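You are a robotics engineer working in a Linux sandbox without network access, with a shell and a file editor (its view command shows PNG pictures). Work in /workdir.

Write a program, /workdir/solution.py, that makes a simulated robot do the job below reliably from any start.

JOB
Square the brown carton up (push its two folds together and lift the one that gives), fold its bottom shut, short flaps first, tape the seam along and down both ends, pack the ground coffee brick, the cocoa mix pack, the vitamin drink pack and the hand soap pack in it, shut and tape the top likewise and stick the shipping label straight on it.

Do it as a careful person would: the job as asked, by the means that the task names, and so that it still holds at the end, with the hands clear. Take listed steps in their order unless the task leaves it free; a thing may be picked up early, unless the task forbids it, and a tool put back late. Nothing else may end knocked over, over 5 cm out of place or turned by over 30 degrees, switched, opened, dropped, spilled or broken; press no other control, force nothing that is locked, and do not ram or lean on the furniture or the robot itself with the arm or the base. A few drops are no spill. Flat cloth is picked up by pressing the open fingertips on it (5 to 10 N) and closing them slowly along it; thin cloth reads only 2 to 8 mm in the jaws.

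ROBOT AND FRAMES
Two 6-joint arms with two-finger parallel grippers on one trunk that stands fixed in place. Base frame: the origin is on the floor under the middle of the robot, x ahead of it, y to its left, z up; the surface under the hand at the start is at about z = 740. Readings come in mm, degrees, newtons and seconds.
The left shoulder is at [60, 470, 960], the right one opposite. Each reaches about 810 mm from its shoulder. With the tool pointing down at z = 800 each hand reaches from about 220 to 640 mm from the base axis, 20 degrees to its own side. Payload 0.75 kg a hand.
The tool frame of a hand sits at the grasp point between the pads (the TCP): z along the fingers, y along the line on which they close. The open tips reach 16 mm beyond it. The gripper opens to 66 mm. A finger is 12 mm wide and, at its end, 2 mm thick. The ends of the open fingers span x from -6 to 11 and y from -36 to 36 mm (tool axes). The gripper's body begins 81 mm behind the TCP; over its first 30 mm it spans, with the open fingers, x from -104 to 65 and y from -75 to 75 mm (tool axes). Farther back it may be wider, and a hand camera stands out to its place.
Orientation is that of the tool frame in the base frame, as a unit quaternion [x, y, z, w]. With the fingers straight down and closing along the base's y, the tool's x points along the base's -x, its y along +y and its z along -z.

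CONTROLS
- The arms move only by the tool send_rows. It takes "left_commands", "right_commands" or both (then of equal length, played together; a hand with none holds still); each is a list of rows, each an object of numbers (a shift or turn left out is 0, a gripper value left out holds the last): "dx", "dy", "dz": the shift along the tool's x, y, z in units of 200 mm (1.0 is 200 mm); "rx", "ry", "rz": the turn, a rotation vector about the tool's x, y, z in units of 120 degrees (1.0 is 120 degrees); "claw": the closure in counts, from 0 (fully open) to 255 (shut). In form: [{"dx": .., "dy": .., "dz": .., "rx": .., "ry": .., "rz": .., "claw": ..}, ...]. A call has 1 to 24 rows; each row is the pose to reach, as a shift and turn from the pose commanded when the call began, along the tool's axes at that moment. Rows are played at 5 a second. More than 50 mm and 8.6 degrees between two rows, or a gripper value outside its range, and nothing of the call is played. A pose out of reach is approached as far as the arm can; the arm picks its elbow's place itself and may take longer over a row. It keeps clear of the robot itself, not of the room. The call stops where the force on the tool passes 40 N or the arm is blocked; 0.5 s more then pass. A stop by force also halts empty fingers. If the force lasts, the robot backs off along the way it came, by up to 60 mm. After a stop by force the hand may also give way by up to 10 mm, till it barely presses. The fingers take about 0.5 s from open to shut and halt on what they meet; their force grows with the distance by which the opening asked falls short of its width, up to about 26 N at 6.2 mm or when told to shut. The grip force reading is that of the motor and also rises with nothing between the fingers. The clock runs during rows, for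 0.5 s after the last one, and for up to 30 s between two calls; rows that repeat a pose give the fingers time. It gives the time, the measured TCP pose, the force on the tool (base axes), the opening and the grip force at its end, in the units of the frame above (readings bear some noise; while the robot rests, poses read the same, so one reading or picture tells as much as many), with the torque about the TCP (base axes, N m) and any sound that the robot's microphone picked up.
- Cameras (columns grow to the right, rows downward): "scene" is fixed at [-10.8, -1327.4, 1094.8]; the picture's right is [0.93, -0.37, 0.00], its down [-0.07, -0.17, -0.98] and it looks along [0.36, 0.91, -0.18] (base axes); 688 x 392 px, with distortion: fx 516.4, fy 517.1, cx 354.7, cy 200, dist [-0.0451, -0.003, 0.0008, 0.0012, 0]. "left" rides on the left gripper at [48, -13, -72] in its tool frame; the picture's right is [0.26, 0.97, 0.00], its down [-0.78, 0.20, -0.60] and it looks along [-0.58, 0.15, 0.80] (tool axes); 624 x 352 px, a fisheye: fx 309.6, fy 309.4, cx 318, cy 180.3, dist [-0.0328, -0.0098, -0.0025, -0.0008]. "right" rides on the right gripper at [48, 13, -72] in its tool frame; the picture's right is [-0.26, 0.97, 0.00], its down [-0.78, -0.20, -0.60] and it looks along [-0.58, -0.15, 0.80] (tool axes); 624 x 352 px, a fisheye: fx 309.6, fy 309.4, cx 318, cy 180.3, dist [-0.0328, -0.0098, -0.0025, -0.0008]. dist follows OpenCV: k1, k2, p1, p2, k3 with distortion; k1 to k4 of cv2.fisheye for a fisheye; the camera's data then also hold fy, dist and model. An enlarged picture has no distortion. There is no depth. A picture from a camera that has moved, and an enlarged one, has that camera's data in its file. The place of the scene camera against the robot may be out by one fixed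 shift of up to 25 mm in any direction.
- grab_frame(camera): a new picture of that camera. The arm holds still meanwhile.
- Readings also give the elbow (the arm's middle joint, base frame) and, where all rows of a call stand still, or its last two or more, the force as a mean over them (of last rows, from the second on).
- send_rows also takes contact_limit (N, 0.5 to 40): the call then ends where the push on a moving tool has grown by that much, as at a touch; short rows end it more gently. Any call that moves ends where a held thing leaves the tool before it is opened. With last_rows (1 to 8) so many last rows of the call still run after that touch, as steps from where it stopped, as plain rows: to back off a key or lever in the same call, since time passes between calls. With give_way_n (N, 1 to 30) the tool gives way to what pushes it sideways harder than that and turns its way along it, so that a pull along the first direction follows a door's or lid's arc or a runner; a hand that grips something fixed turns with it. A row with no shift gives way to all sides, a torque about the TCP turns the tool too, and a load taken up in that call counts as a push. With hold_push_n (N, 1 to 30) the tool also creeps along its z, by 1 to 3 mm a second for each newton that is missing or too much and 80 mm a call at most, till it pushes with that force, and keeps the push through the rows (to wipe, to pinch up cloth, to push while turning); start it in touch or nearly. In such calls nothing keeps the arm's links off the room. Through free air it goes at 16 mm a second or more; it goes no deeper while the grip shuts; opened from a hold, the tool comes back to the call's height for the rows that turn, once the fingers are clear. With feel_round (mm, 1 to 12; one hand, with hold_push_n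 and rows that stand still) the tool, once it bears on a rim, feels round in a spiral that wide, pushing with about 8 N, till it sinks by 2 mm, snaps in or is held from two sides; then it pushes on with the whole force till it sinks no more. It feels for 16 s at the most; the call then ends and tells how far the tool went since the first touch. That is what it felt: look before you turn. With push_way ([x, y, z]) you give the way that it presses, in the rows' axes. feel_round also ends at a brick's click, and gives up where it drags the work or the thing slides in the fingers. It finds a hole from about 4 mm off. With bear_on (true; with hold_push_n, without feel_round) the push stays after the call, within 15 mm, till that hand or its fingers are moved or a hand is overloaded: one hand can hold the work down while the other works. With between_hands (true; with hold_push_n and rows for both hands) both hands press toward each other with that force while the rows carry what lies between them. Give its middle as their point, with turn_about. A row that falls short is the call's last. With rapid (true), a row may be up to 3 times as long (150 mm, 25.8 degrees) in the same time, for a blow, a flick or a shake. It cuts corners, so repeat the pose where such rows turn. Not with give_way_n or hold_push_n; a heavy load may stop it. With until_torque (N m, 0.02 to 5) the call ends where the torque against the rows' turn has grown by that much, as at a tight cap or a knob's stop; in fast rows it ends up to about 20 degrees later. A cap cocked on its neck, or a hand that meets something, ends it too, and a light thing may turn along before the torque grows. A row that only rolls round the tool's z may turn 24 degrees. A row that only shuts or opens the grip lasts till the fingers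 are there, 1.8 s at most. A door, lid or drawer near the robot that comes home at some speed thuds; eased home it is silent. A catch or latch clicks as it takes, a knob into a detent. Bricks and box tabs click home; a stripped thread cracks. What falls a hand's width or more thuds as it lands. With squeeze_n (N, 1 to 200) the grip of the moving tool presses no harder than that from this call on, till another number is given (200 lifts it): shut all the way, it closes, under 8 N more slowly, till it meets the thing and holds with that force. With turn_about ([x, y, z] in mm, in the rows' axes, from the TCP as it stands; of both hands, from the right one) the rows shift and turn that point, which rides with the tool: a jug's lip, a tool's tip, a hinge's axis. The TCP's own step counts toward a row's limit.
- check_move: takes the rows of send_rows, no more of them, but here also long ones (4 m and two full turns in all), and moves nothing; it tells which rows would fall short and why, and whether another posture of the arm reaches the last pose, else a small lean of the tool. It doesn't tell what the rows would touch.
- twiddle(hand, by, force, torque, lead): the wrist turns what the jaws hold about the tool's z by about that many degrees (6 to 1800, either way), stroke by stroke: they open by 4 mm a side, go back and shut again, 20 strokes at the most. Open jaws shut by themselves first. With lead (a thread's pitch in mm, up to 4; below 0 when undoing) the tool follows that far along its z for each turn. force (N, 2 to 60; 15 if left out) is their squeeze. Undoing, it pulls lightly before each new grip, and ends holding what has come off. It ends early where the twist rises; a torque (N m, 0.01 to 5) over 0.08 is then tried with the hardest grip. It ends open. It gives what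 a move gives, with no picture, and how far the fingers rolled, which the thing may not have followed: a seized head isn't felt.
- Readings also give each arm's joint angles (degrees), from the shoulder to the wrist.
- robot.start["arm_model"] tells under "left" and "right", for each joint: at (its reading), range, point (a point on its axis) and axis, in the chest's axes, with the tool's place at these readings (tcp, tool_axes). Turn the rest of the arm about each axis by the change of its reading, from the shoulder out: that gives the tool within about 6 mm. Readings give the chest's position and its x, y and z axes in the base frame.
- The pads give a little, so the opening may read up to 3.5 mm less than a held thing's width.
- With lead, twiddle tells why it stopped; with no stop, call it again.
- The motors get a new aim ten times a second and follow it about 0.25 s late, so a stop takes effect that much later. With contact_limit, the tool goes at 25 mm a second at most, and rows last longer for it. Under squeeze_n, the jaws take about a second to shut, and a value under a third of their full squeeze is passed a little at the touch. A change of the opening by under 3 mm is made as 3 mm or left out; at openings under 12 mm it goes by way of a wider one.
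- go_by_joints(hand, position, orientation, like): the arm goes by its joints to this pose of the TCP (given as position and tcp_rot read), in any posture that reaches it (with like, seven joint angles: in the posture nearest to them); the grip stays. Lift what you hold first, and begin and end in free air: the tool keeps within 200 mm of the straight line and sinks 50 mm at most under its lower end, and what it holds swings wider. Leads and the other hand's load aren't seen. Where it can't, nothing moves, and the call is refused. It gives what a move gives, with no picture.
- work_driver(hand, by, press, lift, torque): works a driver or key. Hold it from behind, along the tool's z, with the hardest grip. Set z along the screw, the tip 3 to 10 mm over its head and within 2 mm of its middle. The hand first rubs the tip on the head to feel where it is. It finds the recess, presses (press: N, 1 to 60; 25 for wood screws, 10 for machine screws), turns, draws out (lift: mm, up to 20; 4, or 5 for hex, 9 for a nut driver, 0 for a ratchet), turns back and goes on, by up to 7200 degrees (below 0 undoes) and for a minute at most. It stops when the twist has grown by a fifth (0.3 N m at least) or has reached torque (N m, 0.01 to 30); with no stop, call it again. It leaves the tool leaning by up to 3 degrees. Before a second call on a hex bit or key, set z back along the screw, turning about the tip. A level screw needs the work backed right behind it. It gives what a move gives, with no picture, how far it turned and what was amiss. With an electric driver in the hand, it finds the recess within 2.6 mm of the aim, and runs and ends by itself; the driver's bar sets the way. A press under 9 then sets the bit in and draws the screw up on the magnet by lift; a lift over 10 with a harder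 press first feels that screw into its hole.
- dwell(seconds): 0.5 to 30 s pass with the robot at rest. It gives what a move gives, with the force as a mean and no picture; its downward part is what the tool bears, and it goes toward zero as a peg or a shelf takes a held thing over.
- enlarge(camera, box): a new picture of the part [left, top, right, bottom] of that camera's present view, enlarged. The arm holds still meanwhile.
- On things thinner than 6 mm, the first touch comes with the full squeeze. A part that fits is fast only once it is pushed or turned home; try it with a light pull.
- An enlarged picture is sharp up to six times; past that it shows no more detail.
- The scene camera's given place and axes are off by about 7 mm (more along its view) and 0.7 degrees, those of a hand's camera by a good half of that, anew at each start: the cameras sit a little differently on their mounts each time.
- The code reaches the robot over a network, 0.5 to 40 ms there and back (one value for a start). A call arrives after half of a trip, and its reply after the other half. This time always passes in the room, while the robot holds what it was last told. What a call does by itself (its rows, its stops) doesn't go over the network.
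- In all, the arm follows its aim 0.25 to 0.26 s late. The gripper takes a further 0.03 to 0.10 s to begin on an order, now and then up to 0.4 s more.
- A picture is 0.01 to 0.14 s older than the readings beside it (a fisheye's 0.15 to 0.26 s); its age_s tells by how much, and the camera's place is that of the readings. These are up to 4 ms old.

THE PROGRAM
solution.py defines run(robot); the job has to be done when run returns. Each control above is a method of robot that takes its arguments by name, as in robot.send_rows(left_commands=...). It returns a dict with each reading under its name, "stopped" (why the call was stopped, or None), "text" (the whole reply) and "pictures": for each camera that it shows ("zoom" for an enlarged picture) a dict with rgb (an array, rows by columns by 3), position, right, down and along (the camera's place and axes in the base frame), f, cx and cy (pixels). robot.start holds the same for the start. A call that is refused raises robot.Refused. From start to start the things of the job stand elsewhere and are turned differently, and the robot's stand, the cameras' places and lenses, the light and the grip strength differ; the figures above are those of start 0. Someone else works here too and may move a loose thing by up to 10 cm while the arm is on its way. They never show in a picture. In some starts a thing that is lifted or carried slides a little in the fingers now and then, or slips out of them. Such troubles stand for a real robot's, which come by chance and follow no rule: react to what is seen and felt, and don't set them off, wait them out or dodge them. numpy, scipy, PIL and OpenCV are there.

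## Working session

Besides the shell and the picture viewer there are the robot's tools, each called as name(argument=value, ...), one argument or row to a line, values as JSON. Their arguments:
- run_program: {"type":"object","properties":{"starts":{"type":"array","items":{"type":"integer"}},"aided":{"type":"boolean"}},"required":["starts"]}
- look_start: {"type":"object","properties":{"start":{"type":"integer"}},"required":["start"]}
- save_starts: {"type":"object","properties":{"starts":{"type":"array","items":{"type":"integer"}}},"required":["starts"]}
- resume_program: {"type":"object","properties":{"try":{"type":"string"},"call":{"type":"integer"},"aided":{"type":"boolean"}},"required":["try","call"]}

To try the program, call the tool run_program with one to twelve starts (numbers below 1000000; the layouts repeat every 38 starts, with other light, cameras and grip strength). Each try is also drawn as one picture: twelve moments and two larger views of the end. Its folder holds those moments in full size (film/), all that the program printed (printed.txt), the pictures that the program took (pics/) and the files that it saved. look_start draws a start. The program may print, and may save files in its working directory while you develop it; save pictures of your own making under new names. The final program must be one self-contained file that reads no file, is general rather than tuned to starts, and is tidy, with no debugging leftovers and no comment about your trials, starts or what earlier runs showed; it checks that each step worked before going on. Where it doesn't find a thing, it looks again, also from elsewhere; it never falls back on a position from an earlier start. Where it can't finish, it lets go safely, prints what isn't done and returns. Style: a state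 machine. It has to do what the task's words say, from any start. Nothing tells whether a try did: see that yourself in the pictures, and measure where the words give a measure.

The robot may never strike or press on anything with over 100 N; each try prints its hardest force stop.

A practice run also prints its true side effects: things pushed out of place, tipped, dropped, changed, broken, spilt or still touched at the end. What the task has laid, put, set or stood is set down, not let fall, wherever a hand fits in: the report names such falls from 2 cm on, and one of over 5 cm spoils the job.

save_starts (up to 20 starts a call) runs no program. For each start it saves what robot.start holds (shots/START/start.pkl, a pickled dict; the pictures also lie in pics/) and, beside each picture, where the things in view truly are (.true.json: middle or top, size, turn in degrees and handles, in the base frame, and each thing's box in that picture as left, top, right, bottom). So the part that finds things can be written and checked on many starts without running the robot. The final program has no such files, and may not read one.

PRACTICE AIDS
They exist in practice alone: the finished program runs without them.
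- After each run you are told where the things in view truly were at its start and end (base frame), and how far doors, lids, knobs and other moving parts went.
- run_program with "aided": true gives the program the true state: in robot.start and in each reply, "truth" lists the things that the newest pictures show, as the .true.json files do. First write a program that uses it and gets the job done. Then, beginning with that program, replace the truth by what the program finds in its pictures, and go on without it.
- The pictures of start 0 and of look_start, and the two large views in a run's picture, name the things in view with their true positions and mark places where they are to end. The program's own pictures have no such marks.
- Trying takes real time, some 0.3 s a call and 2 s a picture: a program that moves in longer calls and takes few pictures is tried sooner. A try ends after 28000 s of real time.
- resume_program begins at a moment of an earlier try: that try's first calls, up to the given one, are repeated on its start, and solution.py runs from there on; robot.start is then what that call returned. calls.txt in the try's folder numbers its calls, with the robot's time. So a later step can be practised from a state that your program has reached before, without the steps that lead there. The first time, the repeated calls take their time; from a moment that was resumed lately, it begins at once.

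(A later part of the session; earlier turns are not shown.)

```bash
cd /workdir; cat src/d_sight.py
```

```text
# ---------------------------------------------------------------------------------------------
# Measuring in pictures
# ---------------------------------------------------------------------------------------------

def above(value, limit, softness):
    return np.clip(0.5 + (value - limit) / softness, 0, 1)


def chroma(rgb):
    logs = np.log(rgb + 4)
    return logs[..., 0] - logs[..., 1], logs[..., 1] - logs[..., 2]


def card_chroma(views):
    """The carton's colour as one camera shows it: the densest bright tan in its pictures."""
    rgb = np.concatenate([view.rgb for view in views])
    a, b = chroma(rgb)
    bright = (rgb[..., 0] > 110) & (rgb[..., 0] < 248)
    counts, a_bins, b_bins = np.histogram2d(a[bright], b[bright], (70, 90), ((0.05, 0.4), (0.15, 0.6)),
                                            weights=rgb[..., 1][bright] ** 2)
    i, j = np.unravel_index(cv2.GaussianBlur(counts, (0, 0), 1.5).argmax(), counts.shape)
    return a_bins[i] + 0.0025, b_bins[j] + 0.0025


def tint_map(rgb, card, tint):
    """How much each pixel has the named colour, 0 to 1. Colours are told relative to the carton's."""
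    a, b = chroma(rgb)
    a, b, light = a - card[0], b - card[1], rgb.max(2)
    redness = a - 0.75 * b
    tests = {
        "card": lambda: (above(0.06, redness, 0.04), above(b, -0.11, 0.05), above(0.2, b, 0.1), above(a, -0.26, 0.1)),
        "wood": lambda: (above(redness, 0.06, 0.04), above(0.32, redness, 0.1), above(0.22, b, 0.1), above(b, -0.3, 0.1)),
        "yellow": lambda: (above(-0.15, redness, 0.06), above(b, 0.1, 0.1), above(0.2 * b - 0.05, a, 0.05), above(a, -0.35, 0.08)),
        "orange": lambda: (above(b, 0.11, 0.06), above(a, 0.2 * b - 0.05, 0.05), above(b + 0.15, a, 0.1)),
        "purple": lambda: (above(-0.5, b, 0.15), above(redness, 0.33, 0.1)),
        "green": lambda: (above(-0.36, a, 0.15), above(b, -0.3, 0.1)),
        "red": lambda: (above(redness, 0.5, 0.2), above(0.25, b, 0.1), above(b, -0.5, 0.1)),
        "white": lambda: (above(-0.19, b, 0.06), above(-0.12, a, 0.06), above(a, -0.36, 0.06), above(light, 135, 40)),
    }[tint]()
    result = np.prod(tests + (above(light, 30, 20),), axis=0).astype(np.float32)
    return result if tint in ("card", "wood", "red") else without_lettering(result)


def without_lettering(shares):
    """Fills each patch of a tint up to its convex hull."""
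    mask = cv2.morphologyEx((shares > 0.5).astype(np.uint8), cv2.MORPH_OPEN, np.ones((3, 3)))
    mask = cv2.morphologyEx(mask, cv2.MORPH_CLOSE, cv2.getStructuringElement(cv2.MORPH_ELLIPSE, (9, 9)))
    filled = np.zeros_like(shares)
    for patch in cv2.findContours(mask, cv2.RETR_EXTERNAL, cv2.CHAIN_APPROX_SIMPLE)[0]:
        cv2.fillConvexPoly(filled, cv2.convexHull(patch), 1)
    return np.maximum(shares, cv2.erode(filled, np.ones((3, 3))))


def sample(image, pixels):
    """The image's values at the pixels (columns, rows); zero outside of it."""
    shape, count = pixels.shape[:-1], pixels.size // 2
    grid = np.zeros((-(-max(count, 1) // 1000) * 1000, 2), np.float32)
    grid[:count] = np.clip(pixels.reshape(-1, 2), -9, 9999)
    values = cv2.remap(image, grid.reshape(-1, 1000, 2), None, cv2.INTER_LINEAR)
    return values.reshape(-1, *image.shape[2:])[:count].reshape(shape + image.shape[2:])


class View:
    """A picture of a hand's camera, with where the arms stood for it."""

    def __init__(self, picture, rig, side):
        self.arm, self.q = rig[side], rig[side].q.copy()
        self.rgb = cv2.GaussianBlur(picture["rgb"].astype(np.float32), (0, 0), 0.7)
        self.focus, self.middle = vec(picture["f"], picture["fy"]), vec(picture["cx"], picture["cy"])
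        self.distortion = np.r_[picture["dist"][::-1], 1]
        self.jitter = np.zeros(6)
        self.tints = {}
        self.free = self.free_pixels(rig)

    def camera(self, errors=None, jitter=None):
        jitter = self.jitter if jitter is None else jitter
        errors = self.arm.errors if errors is None else errors
        return camera_pose(self.arm.side, self.q, errors) @ pose(jitter[:3], turn_matrix(jitter[3:]))

    def eye(self):
        return self.camera()[:3, 3]

    def project(self, points, camera=None):
        camera = self.camera() if camera is None else camera
        local = (points - camera[:3, 3]) @ camera[:3, :3]
        radius = np.hypot(local[..., 0], local[..., 1]) + 1e-9
        angle = np.minimum(np.arctan2(radius, local[..., 2]), 1.4)
        return self.middle + self.focus * local[..., :2] * (angle * np.polyval(self.distortion, angle**2) / radius)[..., None]

    def rays(self, pixels):
        flat = (pixels - self.middle) / self.focus
        radius = np.linalg.norm(flat, axis=-1) + 1e-9
        angle = np.minimum(radius, 1.2)
        for _ in range(8):
            angle = np.minimum(radius / np.polyval(self.distortion, angle**2), 1.4)
        local = np.concatenate([flat * (np.sin(angle) / radius)[..., None], np.cos(angle)[..., None]], -1)
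        return local @ self.camera()[:3, :3].T

    def free_pixels(self, rig):
        """1 where the picture shows neither the robot nor the lens's rim."""
        height, width = self.rgb.shape[:2]
        grid = np.stack(np.meshgrid(np.arange(2, width, 4), np.arange(2, height, 4)), -1).astype(float)
        opening = max(self.arm.width, 0)
        screens = finger_boxes(self.arm.tool(), opening, 2) + rig[other(self.arm.side)].boxes()
        covered = hidden(self.eye(), self.eye() + 500 * self.rays(grid).reshape(-1, 3), screens).reshape(grid.shape[:2])
        covered |= np.linalg.norm(grid - self.middle, axis=-1) > 303
        covered = cv2.dilate(covered.astype(np.uint8), np.ones((3, 3)))
        return cv2.resize(1 - covered, (width, height), interpolation=cv2.INTER_NEAREST).astype(np.float32)

    def tint(self, name):
        if name not in self.tints:
            self.tints[name] = tint_map(self.rgb, self.arm.card, name)
        return self.tints[name]

    def sees(self, points, screens=()):
        return (sample(self.free, self.project(points)) > 0.99) & ~hidden(self.eye(), points, screens)


def contour(piece, eye, spacing):
    """Points on a part's outline as the eye sees it, with the outline's direction, in the part's frame."""
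    half, local = piece.half, at(inv(piece.place), eye)
    if piece.kind == "disc":
        angles = np.linspace(0, 2 * np.pi, max(12, int(2 * np.pi * half[0] / spacing)), endpoint=False)
        ring = np.column_stack([np.cos(angles), np.sin(angles), 0 * angles])
        return ring * half[0] + Z * half[2] * np.sign(local[2]), np.cross(Z, ring)
    points, ways, thin = [], [], int(np.argmin(half))
    for k in range(3):
        i, j = (k + 1) % 3, (k + 2) % 3
        count = max(1, round(2 * half[k] / spacing))
        for si, sj in ((1, 1), (1, -1), (-1, 1), (-1, -1)):
            if piece.kind == "solid":
                shown = (si * local[i] > half[i]) != (sj * local[j] > half[j])
            else:
                shown = k != thin and (si if thin == i else sj) * local[thin] > 0
            if shown:
                edge = np.zeros((count, 3))
                edge[:, i], edge[:, j] = si * half[i], sj * half[j]
                edge[:, k] = ((np.arange(count) + 0.5) / count * 2 - 1) * half[k]
                points.append(edge)
                ways.append(np.tile(np.eye(3)[k], (count, 1)))
    return (np.concatenate(points), np.concatenate(ways)) if points else (np.zeros((0, 3)), np.zeros((0, 3)))


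class Outline:
    """The visible outline of one thing in one view, as points that are tied to its parts."""

    def __init__(self, view, thing, screens, spacing=9):
        self.view, self.thing = view, thing
        camera, parts = view.camera(), thing.parts(thing.values)
        eye = camera[:3, 3]
        found = [(i, *contour(p, eye, max(3, spacing * norm(p.place[:3, 3] - eye) / 310)))
                 for i, p in enumerate(parts) if p.kind]
        self.owner = np.concatenate([np.full(len(points), i) for i, points, _ in found])
        self.local = np.concatenate([points for _, points, _ in found])
        places = np.array([p.place for p in parts])[self.owner]
        points = self.points(parts)
        ways = np.einsum("nij,nj->ni", places[:, :3, :3], np.concatenate([ways for _, _, ways in found]))
        outward = np.cross(ways, points - eye)
        outward /= np.linalg.norm(outward, axis=1, keepdims=True) + 1e-9
        outward *= np.where(((points - places[:, :3, 3]) * outward).sum(1) < 0, -1, 1)[:, None]
        screens = [(p.place, p.half) for p in parts if p.kind != "disc"] + list(screens)
        keep = view.sees(points + 0.7 * outward, screens) & (np.linalg.norm(points - eye, axis=1) < 650)
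        self.owner, self.local, self.outward = self.owner[keep], self.local[keep], outward[keep]
        points, ways = points[keep], ways[keep]
        self.pixels = view.project(points, camera)
        along = view.project(points + ways, camera) - self.pixels
        along /= np.linalg.norm(along, axis=1, keepdims=True) + 1e-9
        self.normals = np.column_stack([-along[:, 1], along[:, 0]])
        flip = ((view.project(points + self.outward, camera) - self.pixels) * self.normals).sum(1) < 0
        self.normals[flip] *= -1

    def points(self, parts):
        places = np.array([p.place for p in parts])[self.owner]
        return np.einsum("nij,nj->ni", places[:, :3, :3], self.local) + places[:, :3, 3]

    def edges(self, radius, plain):
        """For each point, how far outward the picture's edge lies (pixels), and whether one was found.

        An edge is a change of colour where the thing's tint ends; plain is the weight of other changes.
        """
        step = 0.5 if radius < 8 else 1.0
        side = round(3 / step)
        offsets = step * np.arange(-round(radius / step) - side, round(radius / step) + side + 1)
        grid = self.pixels[:, None] + offsets[:, None] * self.normals[:, None]
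        along = (self.normals[:, ::-1] * (1, -1))[:, None]
        colours = sum(sample(self.view.rgb, grid + k * along) for k in (-1.5, 0, 1.5)) / 3
        tints = np.cumsum(sample(self.view.tint(self.thing.tint), grid), 1)
        free = sample(self.view.free, grid) > 0.99
        count = len(offsets) - 2 * side

        def moved(array, by):
            return array[:, side + by:side + by + count]

        near = max(1, round(0.5 / step))
        change = np.linalg.norm(moved(colours, near) - moved(colours, -near), axis=2) / (2 * near * step)
        change /= moved(colours, 0).mean(2) + 30
        ending = (moved(tints, -1) - moved(tints, -side) - moved(tints, side - 1) + moved(tints, 0)) / (side - 1)
        window = 1 - 0.5 * (offsets[side:-side] / radius) ** 2
        score = np.sqrt(change) * (plain + np.maximum(ending, 0)) * window * (moved(free, -side) & moved(free, side))
        rows, best = np.arange(len(score)), score.argmax(1)
        found = (score[rows, best] > 0.05) & (change[rows, best] > 0.025) & (best > 0) & (best < count - 1)
        for _ in range(2):
            best = np.clip(best, 1, count - 2)
            best = best - 1 + np.column_stack([change[rows, best + k] for k in (-1, 0, 1)]).argmax(1)
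        best = np.clip(best, 1, count - 2)
        a, b, c = (change[rows, best + k] for k in (-1, 0, 1))
        return offsets[side + best] + step * np.clip(0.5 * (a - c) / np.minimum(a - 2 * b + c, -1e-9), -1, 1), found


ERROR_DOUBT = np.r_[[2.5] * 6, [15] * 3, [3.5] * 3, [0.45] * 3]
JITTER_DOUBT = vec(0.4, 0.4, 0.4, 0.08, 0.08, 0.08)


def fit(views, things, radii, screens=(), calibrate=False, plain=0.0):
    """Moves the things, and with calibrate the arms' errors too, till their outlines lie on the pictures' edges.

    Returns, for each thing, how many of its outline's points lie on an edge and how many are in view.
    """
    arms = list(dict.fromkeys(view.arm for view in views)) if calibrate else []
    blocks = [(thing, "values", thing.values.copy(), thing.doubt()) for thing in things]
    blocks += [(arm, "errors", np.zeros(15), ERROR_DOUBT) for arm in arms]
    blocks += [(view, "jitter", np.zeros(6), JITTER_DOUBT) for view in views]
    ends = np.cumsum([len(block[2]) for block in blocks])
    columns = {block[0]: np.arange(end - len(block[2]), end) for block, end in zip(blocks, ends)}
    expected, doubt = (np.concatenate([block[i] for block in blocks]) for i in (2, 3))
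    support = {}
    for radius in radii:
        now = np.concatenate([getattr(owner, name) for owner, name, _, _ in blocks])
        variants = {thing: [thing.parts(thing.values + 0.02 * e) for e in np.vstack([0 * thing.values, np.eye(len(thing.values))])]
                    for thing in things}
        slopes, misses, support = [], [], {thing: np.zeros(2, int) for thing in things}
        for view in views:
            camera = view.camera()
            cameras = [(columns[view][i], view.camera(jitter=view.jitter + 0.02 * e)) for i, e in enumerate(np.eye(6))]
            if calibrate:
                cameras += [(columns[view.arm][i], view.camera(view.arm.errors + 0.02 * e)) for i, e in enumerate(np.eye(15))]
            for thing in things:
                others = [(p.place, p.half) for o in things if o is not thing for p in variants[o][0]]
                outline = Outline(view, thing, others + list(screens))
                if len(outline.pixels) < 4:
                    continue
                offsets, found = outline.edges(radius, plain)
                support[thing] += (found & (np.abs(offsets) < 1.5)).sum(), len(found)
                points = outline.points(variants[thing][0])
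                moves = [(column, view.project(points, moved)) for column, moved in cameras]
                moves += [(column, view.project(outline.points(parts), camera))
                          for column, parts in zip(columns[thing], variants[thing][1:])]
                slope = np.zeros((len(points), len(now)))
                for column, pixels in moves:
                    slope[:, column] = ((pixels - outline.pixels) * outline.normals).sum(1) / 0.02
                slopes.append(slope[found] * doubt)
                misses.append(offsets[found])
        if not slopes:
            break
        A, b, noise = np.concatenate(slopes), np.concatenate(misses), max(0.7, radius / 4)
        back = (expected - now) / np.maximum(doubt, 1e-9)
        change, weights = np.zeros(len(now)), np.ones(len(b))
        for widen in (3, 2, 1, 1, 1):
            weights = 1 / (1 + ((b - A @ change) / (noise * widen)) ** 2) / (2 * noise) ** 2
            change = np.linalg.solve(A.T @ (A * weights[:, None]) + np.eye(len(now)), A.T @ (weights * b) + back)
        for owner, name, _, _ in blocks:
            setattr(owner, name, (now + change * doubt)[columns[owner]])
    return support


Area = namedtuple("Area", "x y step")
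WHOLE_TABLE = Area(np.arange(120, 860, 4.0), np.arange(-900, 760, 4.0), 4.0)


def area_round(place, radius, step=3.0):
    return Area(*(np.arange(middle - radius, middle + radius, step) for middle in place[:2]), step)


def cells_of(area, height):
    return np.stack(np.meshgrid(area.x, area.y, [height], indexing="ij"), -1)[:, :, 0]


def top_view(views, tint, height, area, screens=()):
    """A map of the level plane at this height: how much each cell has the tint, and by how many views it is seen."""
    points = cells_of(area, height).reshape(-1, 3)
    total, count = np.zeros((2, len(points)))
    for view in views:
        near = np.flatnonzero(np.linalg.norm(points - view.eye(), axis=1) < 2.6 * (view.eye()[2] - height))
        near = near[view.sees(points[near], screens)]
        total[near] += sample(view.tint(tint), view.project(points[near]))
        count[near] += 1
    return (total / np.maximum(count, 1)).reshape(len(area.x), -1), count.reshape(len(area.x), -1)


def find(thing, views, area, taken=()):
    """Puts the thing where its footprint best matches the views from above. Returns the match, up to 1.

    Its middle is not looked for in the boxes that are taken.
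    """
    shares, count = top_view(views, thing.tint, thing.top, area)
    shares *= np.minimum(count, 2) / min(2, len(views))
    allowed = np.all([distances(cells_of(area, TABLE + 10), *b) > 0 for b in taken], 0)
    tinted = [p for p in thing.parts(np.r_[0, 0, 0, thing.values[3:]]) if p.kind]
    corners = skin([(p.place, p.half) for p in tinted], 500)
    middle = np.r_[(corners.min(0) + corners.max(0))[:2] / 2, 0]
    cells = int(np.linalg.norm((corners - middle)[:, :2], axis=1).max() / area.step) + 6
    grid = cells_of(Area(*[np.arange(-cells, cells + 1) * area.step] * 2, area.step), 0)
    best = -1
    for yaw in range(0, thing.period, 5):
        inside = np.zeros(grid.shape[:2], np.uint8)
        for p in tinted:
            local = (grid @ rot(Z, yaw) + middle + p.place[2, 3] * Z - p.place[:3, 3]) @ p.place[:3, :3]
            inside |= np.hypot(local[..., 0], local[..., 1]) < p.half[0] if p.kind == "disc" else \
                (np.abs(local) < p.half + 1).all(-1)
        ring = cv2.dilate(inside, np.ones((9, 9))) - inside
        match = cv2.filter2D(shares, -1, inside / inside.sum() - 0.8 * ring / ring.sum(), borderType=cv2.BORDER_CONSTANT)
        match = np.where(allowed, match, -1)
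        if match.max() > best:
            best = match.max()
            i, j = np.unravel_index(match.argmax(), match.shape)
            thing.values = np.r_[vec(area.x[i], area.y[j]) - (rot(Z, yaw) @ middle)[:2], yaw, thing.values[3:]]
    return best


def slit_darkness(carton, views):
    """How much darker a flat carton is where the slits between its upper flaps should be, than beside them."""
    along = Carton.WIDTH - Carton.LENGTH / 2 + np.arange(-12, 12.1, 1.0)
    across = np.r_[-118:-58:4, 60:120:4]
    points = at(carton.frame(), np.stack(np.meshgrid(along, across, [10], indexing="ij"), -1).reshape(-1, 3))
    dips = [0]
    for view in views:
        seen = view.sees(points).reshape(len(along), -1).all(0)
        if seen.sum() > 5:
            profile = sample(view.rgb, view.project(points)).mean(1).reshape(len(along), -1)[:, seen].mean(1)
            dips.append(1 - profile.min() / np.median(profile))
    return np.mean(dips)


def table_limits(views):
    """The table's near and left edges, and boxes for the leaflet that stands at its back."""
    area = WHOLE_TABLE
    wood, count = top_view(views, "wood", TABLE, area)

    def edge(profile, places, low, high, otherwise):
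        steps = np.convolve(profile, np.r_[[0.2] * 5, [-0.2] * 5], "same") * ((places > low) & (places < high))
        return places[steps.argmax()] if steps.max() > 0.25 else otherwise

    middle, beside = np.abs(area.y + 100) < 350, np.abs(area.x - 480) < 180
    near = edge(np.percentile(wood[:, middle], 60, axis=1), area.x, 150, 340, 200)
    left = edge(-np.percentile(wood[beside], 60, axis=0), area.y, 180, 700, 450)
    last = np.array([area.x[(column > 0.2) & (area.x < 830)].max(initial=0) for column in wood.T])
    blocked = (last > 520) & (last < 800) & (area.y > -700) & (area.y < left - 50) & (count[area.x < 830][-1] > 0)
    leaflet = [box(pose((last[band][blocked[band]].min(), area.y[band].mean(), TABLE), rot(Y, 25)), (0, 150), span(100), (0, 330))
               for band in np.array_split(np.arange(len(last)), len(last) // 20) if blocked[band].sum() > 4]
    return near, left, leaflet
```

```bash
cd /workdir; cat src/e_ways.py src/f_job.py src/g_job.py; cat dev/exp.py dev/dev.py dev/off.py dev/draw.py dev/cfg.py; cat an/sv2.py
```

```text
# ---------------------------------------------------------------------------------------------
# The poses of the hands for each piece of work
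# ---------------------------------------------------------------------------------------------

END = vec(0, 0, 16)     # the end of the shut fingers, in the tool's frame


def long_flap_pinch(carton, side, angle=None):
    """The hand pinches its long flap, which stands at this angle."""
    flap = Carton.LONG_FLAP[side]
    angle = carton.values[flap] if angle is None else angle
    R = leant(X, 20, X) if side == LEFT else leant(X, 5, -X)
    return pose(at(carton.flap(flap, angle), 58 * Z), carton.flap(flap, min(angle, -14))[:3, :3] @ R)


def short_flap_pinch(carton, flap, angle):
    left = X if flap == Carton.FAR else -X
    return carton.flap(flap, angle) @ pose(18 * left + 60 * Z, leant(-left, 16, -left))


def short_flap_press(carton, flap, angle, lean, opening):
    """The outer finger's pad lies on a short flap. Returns the pose and that fingertip in the tool's frame."""
    left = X if flap == Carton.FAR else -X
    fingertip = END + opening / 2 * Y * (-1 if flap == Carton.FAR else 1)
    place = at(carton.flap(flap, angle), 16 * left + 44 * Z)
    return placed(place, short_flap_pinch(carton, flap, lean)[:3, :3], fingertip), fingertip


def short_flaps_hold(carton):
    """The open left hand comes down on both short flaps: a fingertip on the far one, a finger's back on the near."""
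    R = rot(X, -15) @ leant(-X, 30, -Y)
    fingertip = END + 34 * Y * np.sign(R[0, 1])
    return [carton.mouth() @ placed(vec(a, 36, z), R, fingertip) for a, z in ((58, 110), (58, 45), (54, 15), (47, -2))]


def long_flap_push(carton, side, angle):
    """The shut fingers push a long flap from outside."""
    R, along = (rot(Y, -15) @ leant(Y, 40, -Y), 45) if side == LEFT else (leant(-Y, 45, Y), 35)
    return placed(at(carton.flap(Carton.LONG_FLAP[side], angle), (along, -5, 58)), carton.mouth()[:3, :3] @ R, END)


def seam_span(carton, height):
    """The open left hand has a fingertip on each long flap."""
    return carton.mouth() @ placed(vec(-62, 0, height), rot(Z, -20) @ leant(-X, 38, -X), END)


def side_hold(carton, height):
    """The left hand presses on its long flap, out of the tape gun's way."""
    return carton.mouth() @ placed(vec(20, 52, height), leant(Y, 40, -Y), END)


GUN_GRIP = pose((-182, 34, -10), leant(-X, 30, X))


def gun_at(carton, along, height, tilt):
    """The gun's pose with its roller on the seam's line and its handle raised by tilt from the near side."""
    return carton.mouth() @ pose((along, 0, height), rot(Y, tilt) @ rot(X, 90))


def wall_clamp(side, pitch, gap, rolled):
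    """An open hand's fingertips at a long wall, in a frame in the carton's middle. The housing is down till rolled."""
    outward = SIGN[side] * Y
    R = leant(outward, 90 - pitch, -Z if rolled else Z)
    return placed(outward * (Carton.WIDTH / 2 + Carton.BOARD + gap + 8.5 * sincos(pitch)[0]), R, TIP)


# ---------------------------------------------------------------------------------------------
# What the robot knows of its workplace, and how it looks about
# ---------------------------------------------------------------------------------------------

# Joint angles (left, right) from which the hands' cameras look over the table, with well varied wrists.
SURVEY = (((14, 10, 110, 46, 37, 152), (49, 36, 64, 8, 73, 136)),
          ((52, 35, 67, -8, 71, 103), (-11, 9, 111, 36, 55, 132)),
          ((43, 41, 59, 29, 96, -8), (-38, 27, 99, 50, 107, 11)),
          ((2, -16, 147, 71, 57, -27), (42, 7, 109, 37, 50, 17)),
          ((74, 34, 81, -67, 93, -102), (47, 19, 104, -58, 92, -82)),
          ((65, 17, 97, -53, 23, -106), (37, -33, 160, -86, 37, -17)),
          ((17, 37, 65, 64, 102, 57), (36, 30, 73, 37, 82, 0)),
          ((15, 5, 85, 0, 85, 15), (-8, 0, 85, 0, 80, -8)))
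REST = vec(12, 0, 88, 0, 88, 12)
FURNITURE = [box(np.eye(4), (-400, 1500), (-1500, 1500), (TABLE - 200, TABLE)),     # the table
             box(np.eye(4), (-400, 182), (-700, 700), (775, 835))]                  # the robot's own platform


class Workplace:
    """The things on the table, and the means to get about between them and to measure them."""

    def __init__(self, robot):
        self.rig = Rig(robot)
        self.carton, self.gun, self.feeder = Carton(), Gun(), Feeder()
        self.packs = [Pack("ground coffee brick", "yellow", (100, 52, 40)), Pack("cocoa mix pack", "purple", (95, 52, 36)),
                      Pack("vitamin drink pack", "orange", (85, 45, 30)), Pack("hand soap pack", "green", (70, 45, 30))]
        self.near_edge = self.left_edge = None
        self.leaflet = []

    def things(self):
        return [self.carton, self.gun, self.feeder] + self.packs

    def obstacles(self, *ignored):
        carried = [arm.held.thing.name for arm in self.rig.arms.values() if arm.held]
        return FURNITURE + self.leaflet + [b for thing in self.things() for b in thing.boxes()
                                           if thing not in ignored and thing.name not in carried]

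    def approach(self, side, ways, opening=None, step=36):
        """Travels to the beginning of the handiest of some ways, and returns that way."""
        options = [(*found, way) for way in ways if (found := self.rig[side].posture_for(way))]
        trouble = Trouble(f"the {side} arm cannot reach {ways[0][-1][:3, 3].round() if ways else 'its work'}")
        for _, q, way in sorted(options, key=lambda option: option[0])[:4]:
            try:
                self.rig.travel(side, q, self.obstacles(), opening, step)
                return way
            except Stopped:
                raise
            except Trouble as failure:
                trouble = failure
        raise trouble

    def rest(self, *sides):
        for side in sides:
            self.rig.travel(side, REST, self.obstacles())

    def gaze(self, side, target, offsets):
        """Brings a hand's camera to one of the offsets from a target, looking at it."""
        points, obstacles = skin(self.rig[side].body(OPEN), 40), self.obstacles() + self.rig[other(side)].boxes()
        tools = [pose(target + offset, aim(-offset, rot(Z, roll) @ X) @ rot(X, -14)) @ inv(nominal_mount(side))
                 for offset in offsets for roll in range(0, 360, 30)]
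        self.approach(side, [[M] for M in tools if clearance(at(M, points), obstacles, 30) > 25], OPEN)

    def look(self, *sides):
        self.rig.call("dwell", seconds=0.5)
        return [View(self.rig.picture(side), self.rig, side) for side in sides]

    def survey(self):
        """Finds everything, and learns the errors of the arms and cameras from how the views agree."""
        rig, carton, views = self.rig, self.carton, []
        for postures in SURVEY:
            rig.swing({side: [vec(*q)] for side, q in zip(SIDES, postures)})
            views += self.look(*SIDES)
        for side in SIDES:
            rig[side].card = card_chroma([view for view in views if view.arm.side == side])
        if find(carton, views, WHOLE_TABLE) < 0.3:
            raise Trouble("the carton is not to be seen")
        fit(views, [carton], (40, 30, 20, 12, 7, 4), calibrate=True)
        carton.values = max((carton, carton.reversed()), key=lambda twin: slit_darkness(twin, views)).values
        self.near_edge, self.left_edge, self.leaflet = table_limits(views)
        taken = self.leaflet + [box(pose((720, 0, TABLE)), (0, 500), span(2000), span(100))]
        found = []
        for thing in self.things()[1:]:
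            if find(thing, views, WHOLE_TABLE, taken) > 0.25:
                found.append(thing)
                taken += [(M, half + 15) for M, half in thing.boxes()]
        self.feeder.values[2] = wrap(self.feeder.values[2], 180)
        fit(views, [carton] + [thing for thing in found if thing is not self.gun], (12, 8, 5, 3, 3), calibrate=True)
        return [thing for thing in self.things()[1:] if thing not in found]


class Job(Workplace):
    pass
"""Practice harness round job.Job: checkpoints, logs of the views, comparison with the truth."""
import pickle, time, os, glob, importlib
import job
from job import *
np.set_printoptions(precision=1,suppress=True,linewidth=190)
class Spy:
    def __init__(s,robot,n=0,truth=None):
        s.robot=robot; s.n=n; s.start=robot.start; s.Refused=robot.Refused; s.truth=truth or {}; s.fresh=set(); s.pics={}; s.clock=robot.start.get('clock',0); s.note(robot.start)
    def note(s,r):
        if 'truth' in r:
            for t in r['truth']: s.truth[t['name']]=t
            s.fresh={t['name'] for t in r['truth']}
        s.clock=r.get('clock',s.clock)
    def __getattr__(s,name):
        def f(**kw):
            s.n+=1; r=getattr(s.robot,name)(**kw); s.note(r); s.pics.update(r.get('pictures') or {})
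            for l in r['text'].split('\n'):
                if l.startswith(('stopped','heard')) or 'out of reach' in l or 'itself' in l: print(f'   ! {s.n} {l[:130]}')
            return r
        return f
def snapshot(j):
    spy=j.rig.robot; j.rig.robot=None; b=pickle.dumps((j,spy.truth)); j.rig.robot=spy; return b
def run(robot):
    import dev
    dev.run(robot)
from exp import *
import cfg
class Dev(Job):
    def look(s,*sides):
        spy=s.rig.robot; V=Job.look(s,*sides); n=spy.n-len(sides)
        meta=[dict(side=v.arm.side,png=cv2.imencode('.png',spy.pics[v.arm.side]['rgb'])[1],f=v.focus[0],fy=v.focus[1],cx=v.middle[0],cy=v.middle[1],dist=v.distortion[-2::-1]) for i,v in enumerate(V)]
        os.makedirs('looks',exist_ok=True); pickle.dump((snapshot(s),meta),open(f'looks/{spy.n:04d}.pkl','wb')); return V
def run(robot):
    if cfg.RESUME:
        j,truth=pickle.load(open(glob.glob(f'/workdir/runs/{cfg.RESUME[0]}*/ck/{cfg.RESUME[1]:04d}*')[0],'rb')); j.rig.robot=Spy(robot,cfg.RESUME[1],truth)
    else: j=Dev(Spy(robot))
    j.run()
"""offline helpers"""
import sys; sys.path.insert(0,'/workdir/dev')
from draw import *
import dev, pickle, glob, time, os
np.set_printoptions(precision=1,suppress=True,linewidth=190)
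def look(f,rig=None):
    b,meta=pickle.load(open(f,'rb')); j,truth=pickle.loads(b); d=os.path.dirname(os.path.dirname(f)); V=[]
    if rig is not None:
        for k in SIDES: rig[k].q=j.rig[k].q; rig[k].width=j.rig[k].width; rig[k].opening=j.rig[k].opening; rig[k].held=j.rig[k].held
    for m in meta:
        V.append(View(dict(m,rgb=cv2.imdecode(m['png'],1)),rig or j.rig,m['side']))
    return j,truth,V
def survey(d,n=8):
    F=sorted(glob.glob(f'/workdir/runs/{d}/looks/*.pkl'))[:n]; j,T,V=look(F[0])
    for f in F[1:]: _,T,v=look(f,j.rig); V+=v
    for k in SIDES: j.rig[k].card=card_chroma([v for v in V if v.arm.side==k])
    return j,T,V
def true_place(T,t):
    if isinstance(t,Pack): a=T[t.name]; return vec(*a['centre'][:2],a['yaw'])
    if isinstance(t,Carton): a=T['brown carton']; return vec(*a['centre'][:2],a['yaw'])
    if isinstance(t,Feeder): a=T['shipping label']; return vec(*a['centre'][:2],a['yaw']+90)
    a=T['red tape gun']; return vec(*at(flat_pose(*a['centre'][:2],a['yaw']),[142,-51,0])[:2],a['yaw'])
from job import *
from PIL import Image
def overlay(view,things,scale=1,screens=(),radius=4,plain=0,tint=None):
    im=view.rgb.copy()
    if tint: im=im*.4+view.tint(tint)[...,None]*150
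    im[cv2.Canny(view.free.astype(np.uint8)*255,1,2)>0]=(0,0,255)
    im=cv2.resize(im.clip(0,255).astype(np.uint8),None,fx=scale,fy=scale,interpolation=cv2.INTER_CUBIC)
    for t in things:
        o=Outline(view,t,[b for u in things if u is not t for b in u.boxes()]+list(screens))
        if len(o.pixels)<4: continue
        off,ok=o.edges(radius,plain)
        for p,d,k in zip(o.pixels,off,ok): cv2.circle(im,tuple(int(x) for x in np.round((p+.5)*scale-.5)),1,(0,255,0) if k and abs(d)<1.5 else (255,0,255),-1)
    return im
def sheet(ims,cols,f='/workdir/pics/s.png',scale=1):
    ims=list(ims); ims+=[0*ims[0]]*(-len(ims)%cols); im=np.vstack([np.hstack(ims[i:i+cols]) for i in range(0,len(ims),cols)])
    Image.fromarray(cv2.resize(im,None,fx=scale,fy=scale,interpolation=cv2.INTER_AREA)).save(f)
def ortho(views,z,screens=()):
    P=np.stack(np.meshgrid(np.arange(1000,50,-4.),np.arange(800,-1000,-4.),[z],indexing='ij'),-1)[:,:,0]; S=[]
    for v in views:
        c=sample(v.rgb,v.project(P)); c[~v.sees(P.reshape(-1,3),screens).reshape(P.shape[:2])]=np.nan; S.append(c)
    import warnings
    with warnings.catch_warnings():
        warnings.simplefilter('ignore'); im=np.nan_to_num(np.nanmedian(S,0)).astype(np.uint8)
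    for x in range(100,1000,100): im[(1000-x)//4,::4]=255
    for y in range(-900,800,100): im[::4 if y else 1,(800-y)//4]=255
    return im
RESUME=None
import sys; sys.path.insert(0,'/workdir/dev')
from off import *
sys.path.insert(0,'/workdir/an'); import sv
def one(d):
    if d.startswith('058'):
        import dev; F=sorted(glob.glob(f'/workdir/runs/{d}/looks/*.pkl'))
        for f in F:
            b,m=pickle.load(open(f,'rb')); j,T=pickle.loads(b)
            for k in SIDES: j.rig[k].held=None
            pickle.dump((pickle.dumps((j,T)),m),open(f,'wb'))
        j,T,V=survey(d); rig=j.rig
    else: L,rig,V=sv.load(f'/workdir/runs/{d}/log.pkl',16); T=L['truth']
    w=Workplace(sv.Fake(None) if 0 else type('R',(),{'start':pickle.load(open('/workdir/shots/0/start.pkl','rb'))})); w.rig=rig; rig.swing=lambda *a:None; it=iter(V); w.look=lambda *s:[next(it),next(it)]
    t0=time.time(); miss=w.survey(); e=np.array([t.values[:3]-true_place(T,t) for t in w.things()]); e[0,2]=wrap(e[0,2]); e[1:,2]=wrap(e[1:,2],180)
    print(d,round(time.time()-t0),miss,w.near_edge,w.left_edge,[(int(at(M,-h)[0]),int(M[1,3])) for M,h in w.leaflet][:8],round(slit_darkness(w.carton,V),2),round(slit_darkness(w.carton.reversed(),V),2),'\n   ',*e,flush=True)
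    w.look=None; del w.look; del rig.swing; rig.robot=None; pickle.dump(w,open(f'/workdir/runs/{d}/place.pkl','wb'))
from multiprocessing import Pool
cv2.setNumThreads(1)
Pool(2).map(one,[os.path.basename(d) for d in sorted(glob.glob('/workdir/runs/05[78]*'))],1)
```

```bash
cd /workdir; cat dev/steps.py
```

```text
from lib import *
import lib
L,R_='left','right'
DRY=hasattr(lib,'DRY')
def fr(b,end):
    if DRY: return b.mem['dry']
    return frame(b,end)
def spread_left(b,F):
    c,u,v=F; h=c+77*v; ax=np.cross(Z,v)
    G0=T(h+58*Z,leant(-u,24,-1))
    def G(phi): return about(G0,h,ax,phi)
    A=T(G0[:3,3],G(14)[:3,:3])
    W=[A@T([0,0,-45]),A,G(14),G(40),G(60),G(80),G(60),G(40)]
    goto(b,L,W,60,0); b.move(left=W[1],v=12); b.move(left=W[2],v=4,claws={L:[110,160,210,255]}); b.grip(L,255)
    ok(b,b.move(left=W[3:],v=10)); b.grip(L,100); b.move(left=[W[-1]@T([0,0,-50]),shift(W[-1]@T([0,0,-60]),[0,110,30])])
def short(b,F,sg):
    """sg 1 far, -1 near"""
    c,u,v=F; k=R_; n=-sg*u; h=c+sg*110*u-4*Z+18*v; ax=np.cross(Z,n)
    G0=T(h+60*Z,leant(-v,16,-1))
    def G(phi): return about(G0,h,ax,phi)
    sy=-np.sign(G0[:3,1]@n)
    def Fg(w): return np.array([0,w/2*sy,16])
    def P(phi,r,l,w,y=0): return tip(arc(h,n,phi,r)-y*v,G(l)[:3,:3],Fg(w))
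    A=T(G0[:3,3],G(8)[:3,:3])
    W1=[A@T([0,0,-42]),A,G(8),G(25),G(57)]
    W2=[P(59,44,57,w) for w in (20,42,64)]
    W3=[P(phi,r,le,64,3) for phi,r,le in ((70,44,50),(80,44,38),(92,44,25),(110,44,10),(122,44,5))]
    W4=[shift(P(100,48,5,64,3),10*Z),shift(P(90,48,5,64,3),105*Z)]
    goto(b,k,W1+W2+W3+W4,60,0); ok(b,b.move(right=W1[1:3],v=12)); b.grip(k,255)
    ok(b,b.move(right=W1[3:],v=8))
    b.push[k]=[(-3*Z,Fg(0))]
    b.rows({k:[W2[0]]*2+[W2[1]]*2+[W2[2]]*2},{k:[178,178,93,93,8,8]})
    b.push[k]=[(-3*Z,Fg(64))]
    ok(b,b.move(right=W3,v=7,hold=1)); fs(b,'deep'); b.push[k]=[]
    b.move(right=W4,v=15); fs(b,'short')
def longs(b,F):
    c,u,v=F; k=R_; l=L
    b.move(right=shift(b.des[k],-170*v+15*Z),claws={k:255})
    s,co=sc(30); R=rot(u,-15)@aimx(s*u-co*Z,-v); Fg=np.array([0,34*np.sign(R[:,1]@u),16])
    W=[tip(c+a*u+36*v+z*Z,R,Fg) for a,z in ((58,110),(58,45),(54,15),(47,-2))]
    goto(b,l,W,0,0); b.move(left=W[1],v=12); b.push[l]=[(-4*Z,END)]; b.move(left=W[2],v=6); b.push[l]=[(-8*Z,END)]; b.move(left=W[3],v=5); fs(b,'hold')
    c,u,v=fr(b,b.mem['end']); h=c-75*v+35*u; R=leant(-v,45,1)
    def P(phi,r=58): s,co=sc(phi); return tip(arc(h,v,phi,r)+7*(-co*v+s*Z),R,END)
    W=[shift(P(0),-30*v+60*Z),shift(P(0),-15*v)]+[P(a) for a in range(0,91,15)]
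    goto(b,k,W,255,0); b.move(right=W[1],v=12); ok(b,b.move(right=W[2:6],v=6))
    b.push[k]=[(-4*Z+3*v,END)]; ok(b,b.move(right=W[6:8],v=6)); b.push[k]=[(-9*Z,END)]; b.move(right=W[8],v=5); fs(b,'right long')
    b.push[l]=[]; b.move(left=[b.des[l]@T([0,0,-90]),shift(b.des[l]@T([0,0,-90]),60*v+30*Z)],v=14)
    h=c+75*v-45*u; R=rot(v,-15)@leant(v,40,1)
    def P(phi,r=58): s,co=sc(phi); return tip(arc(h,-v,phi,r)+7*(co*v+s*Z),R,END)
    W=[shift(P(-36),45*v+80*Z),shift(P(-36),40*v),P(-36),P(-15)]+[P(a) for a in range(0,91,15)]
    goto(b,l,W,255,0); b.move(left=W[1:3],v=12); ok(b,b.move(left=W[3:-2],v=7))
    b.push[l]=[(-6*Z,END)]; b.move(left=W[-2:],v=6); fs(b,'shut')
    b.push[l]=[]; b.move(left=shift(b.des[l],15*v+75*Z),v=12)
    R=rot(Z,-20)@leant(-u,38,-1)
    W=[tip(c-62*u+z*Z,R,END) for z in (75,55,3)]
    goto(b,l,W,0,0); b.move(left=W[1],v=12); b.push[l]=[(-10*Z,END)]; b.move(left=W[2],v=7)
    b.push[k]=[]; b.move(right=shift(b.des[k],-100*v+110*Z),v=20); fs(b,'span')
def fetch_gun(b):
    k=R_; G=gunframe(b.truth['red tape gun']); s,co=sc(30); H=T([-40-142,34,-10],aimx([s,0,-co],X)); b.mem['H']=H; b.mem['G0']=G
    W=[shift(G@H,[0,0,150]),G@H@T([0,0,-50]),G@H]
    goto(b,k,W,90,60); b.move(right=W,v=20); b.grip(k,255); b.mem['biasright']=np.array([-2,0,11.]); b.move(right=shift(W[-1],[0,0,200]),v=15)
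def gunpose(b,F,a,z,al): c,u,v=F; return gunat(c+a*u+z*Z,-u,al)@b.mem['H']
def put_gun(b):
    k=R_; G=b.mem['G0']; H=b.mem['H']; W=[shift(G@H,200*Z),shift(G@H,30*Z),shift(G@H,-2*Z)]
    b.push[k]=[]; b.mem['biasright']=np.array([0,0,6.]); goto(b,k,W,None,60); b.move(right=W[1],v=20); b.move(right=W[2],v=6)
    b.mem['biasright']=0*Z; b.move(right=W[2]); b.grip(k,90,3); b.move(right=[G@H@T([0,0,-50]),shift(G@H,200*Z)],v=20)
def clamps(C,sgx,pitch,gap,up=1):
    """C: frame at the clamp axis (x=u,y=v); up: housing up (1) or down"""
    out={}
    for k,sg in ((L,1),(R_,-1)):
        s,c=sc(pitch); z=-sg*c*Y-s*Z; R=aimx(z,-up*Z); t=np.array([-6. if up*pitch>0 else 11. if pitch else 0,0,16])
        if abs(pitch)<1: t=np.array([2.5,0,16])
        M=T(sg*(78.7+gap)*Y,R)@T(-np.array([2.5,0,16]))
        out[k]=C@shift(M,sg*Y*(8.5*abs(s)))
    return out
def claw(w): return float(np.clip(255*(1-w/66),0,255))
def settle(b,**W):
    for i in range(2):
        e={k:M[:3,3]-b.pose(k)[:3,3] for k,M in W.items()}
        if DRY or max(np.linalg.norm(x) for x in e.values())<2: break
        for k in e: b.mem['bias'+k]=b.mem.get('bias'+k,0)+e[k]
        b.move(**W)
    print('   settle',i,{k[0]:(b.mem.get('bias'+k),M[:3,3]-b.pose(k)[:3,3]) for k,M in W.items()})
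def packframe(b,name):
    t=b.truth[name]; return T(t['centre'],rot(Z,t['yaw'])),np.array(t['size'])
def above(k,M,z,reach=560):
    """M lifted to height z, leant toward the shoulder as far as the reach asks"""
    M=T([*M[:2,3],z],M[:3,:3]); d=unit((SH[k]-M[:3,3])*[1,1,0])
    for a in range(0,50,2):
        N=about(M,M[:3,3],np.cross(Z,d),a)
        if np.linalg.norm(ap(N,[0,0,-200])-SH[k])<reach: break
    return N
def carry(b,name,D,lean=0,off=0,high=980):
    """D: pose of the pack's middle at the end; its x is the tool's x"""
    k=L; P,sz=packframe(b,name); s,c=sc(lean); H=T([off,0,sz[2]/2-3],aimx([s,0,-c],X))
    opts=[]
    for f in (0,180):
        G=P@T(R=rot(Z,f))@H; E=D@H; W=[shift(G,45*Z),G,above(k,G,high)]
        for q in b.ik(k,G):
            for qe in b.ik(k,E):
                if min(margin(q),margin(qe))>8 and q[4]>0 and qe[4]>0: opts.append((np.abs(q-qe).sum()+.3*np.abs(q-b.q(k)).sum()+3*max(0,70-q[2]),f,q,qe,W))
    _,f,q,qe,W=min(opts,key=lambda o:o[0]); E=D@H; print('   carry',name,np.round(q),np.round(qe))
    b.swing(k,W[2],like=q,claws={k:claw(sz[1]+14)}); b.move(left=W[0],v=25); settle(b,left=W[0]); ok(b,b.move(left=W[1],v=10))
    b.grip(k,255,2,squeeze_n=10); print('   grip',b.width(k),b.r['left_grip_force'],b.lag(k)); b.move(left=shift(W[1],40*Z),v=10); print('   lifted',b.force(k),b.lag(k))
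    E1=shift(E,(95 if high>950 else 50)*Z)
    b.move(left=W[2],v=25); b.swing(k,above(k,E,high),like=qe); b.move(left=E1,v=20); settle(b,left=E1); b.pic('scene'); b.pic(k,name='l')
    print('   in hand',ap(b.pose(k)@inv(H),[0,0,0])-b.truth[name]['centre'])
    ok(b,b.move(left=shift(E,25*Z),v=15)); settle(b,left=b.des[k]); ok(b,b.move(left=E,v=6)); print('   down',b.force(k),b.lag(k))
    b.grip(k,claw(sz[1]+10),3); b.move(left=[E@T([0,0,-30]),E1,above(k,E,high)],v=15); b.pic(k); b.thing(name); print('   aimed',D[:3,3])
def flapholds(C,phi,lean=14):
    """both hands on the long flaps, spread by phi"""
    out={}
    for k,sg in ((L,1),(R_,-1)):
        G=T([0,sg*77,58],leant(-X,20 if sg>0 else -5,-1)); ax=np.cross(Z,sg*Y); h=np.array([0,sg*77,0])
        out[k]=C@T(about(G,h,ax,phi)[:3,3],about(G,h,ax,max(phi,lean))[:3,:3])
    return out
def cframe(F): c,u,v=F; return T(c,np.column_stack([u,v,Z]))
def back(w,d): return {k:M@T([0,0,-d]) for k,M in w.items()}
def up(w,d): return {k:shift(M,d*Z) for k,M in w.items()}
```

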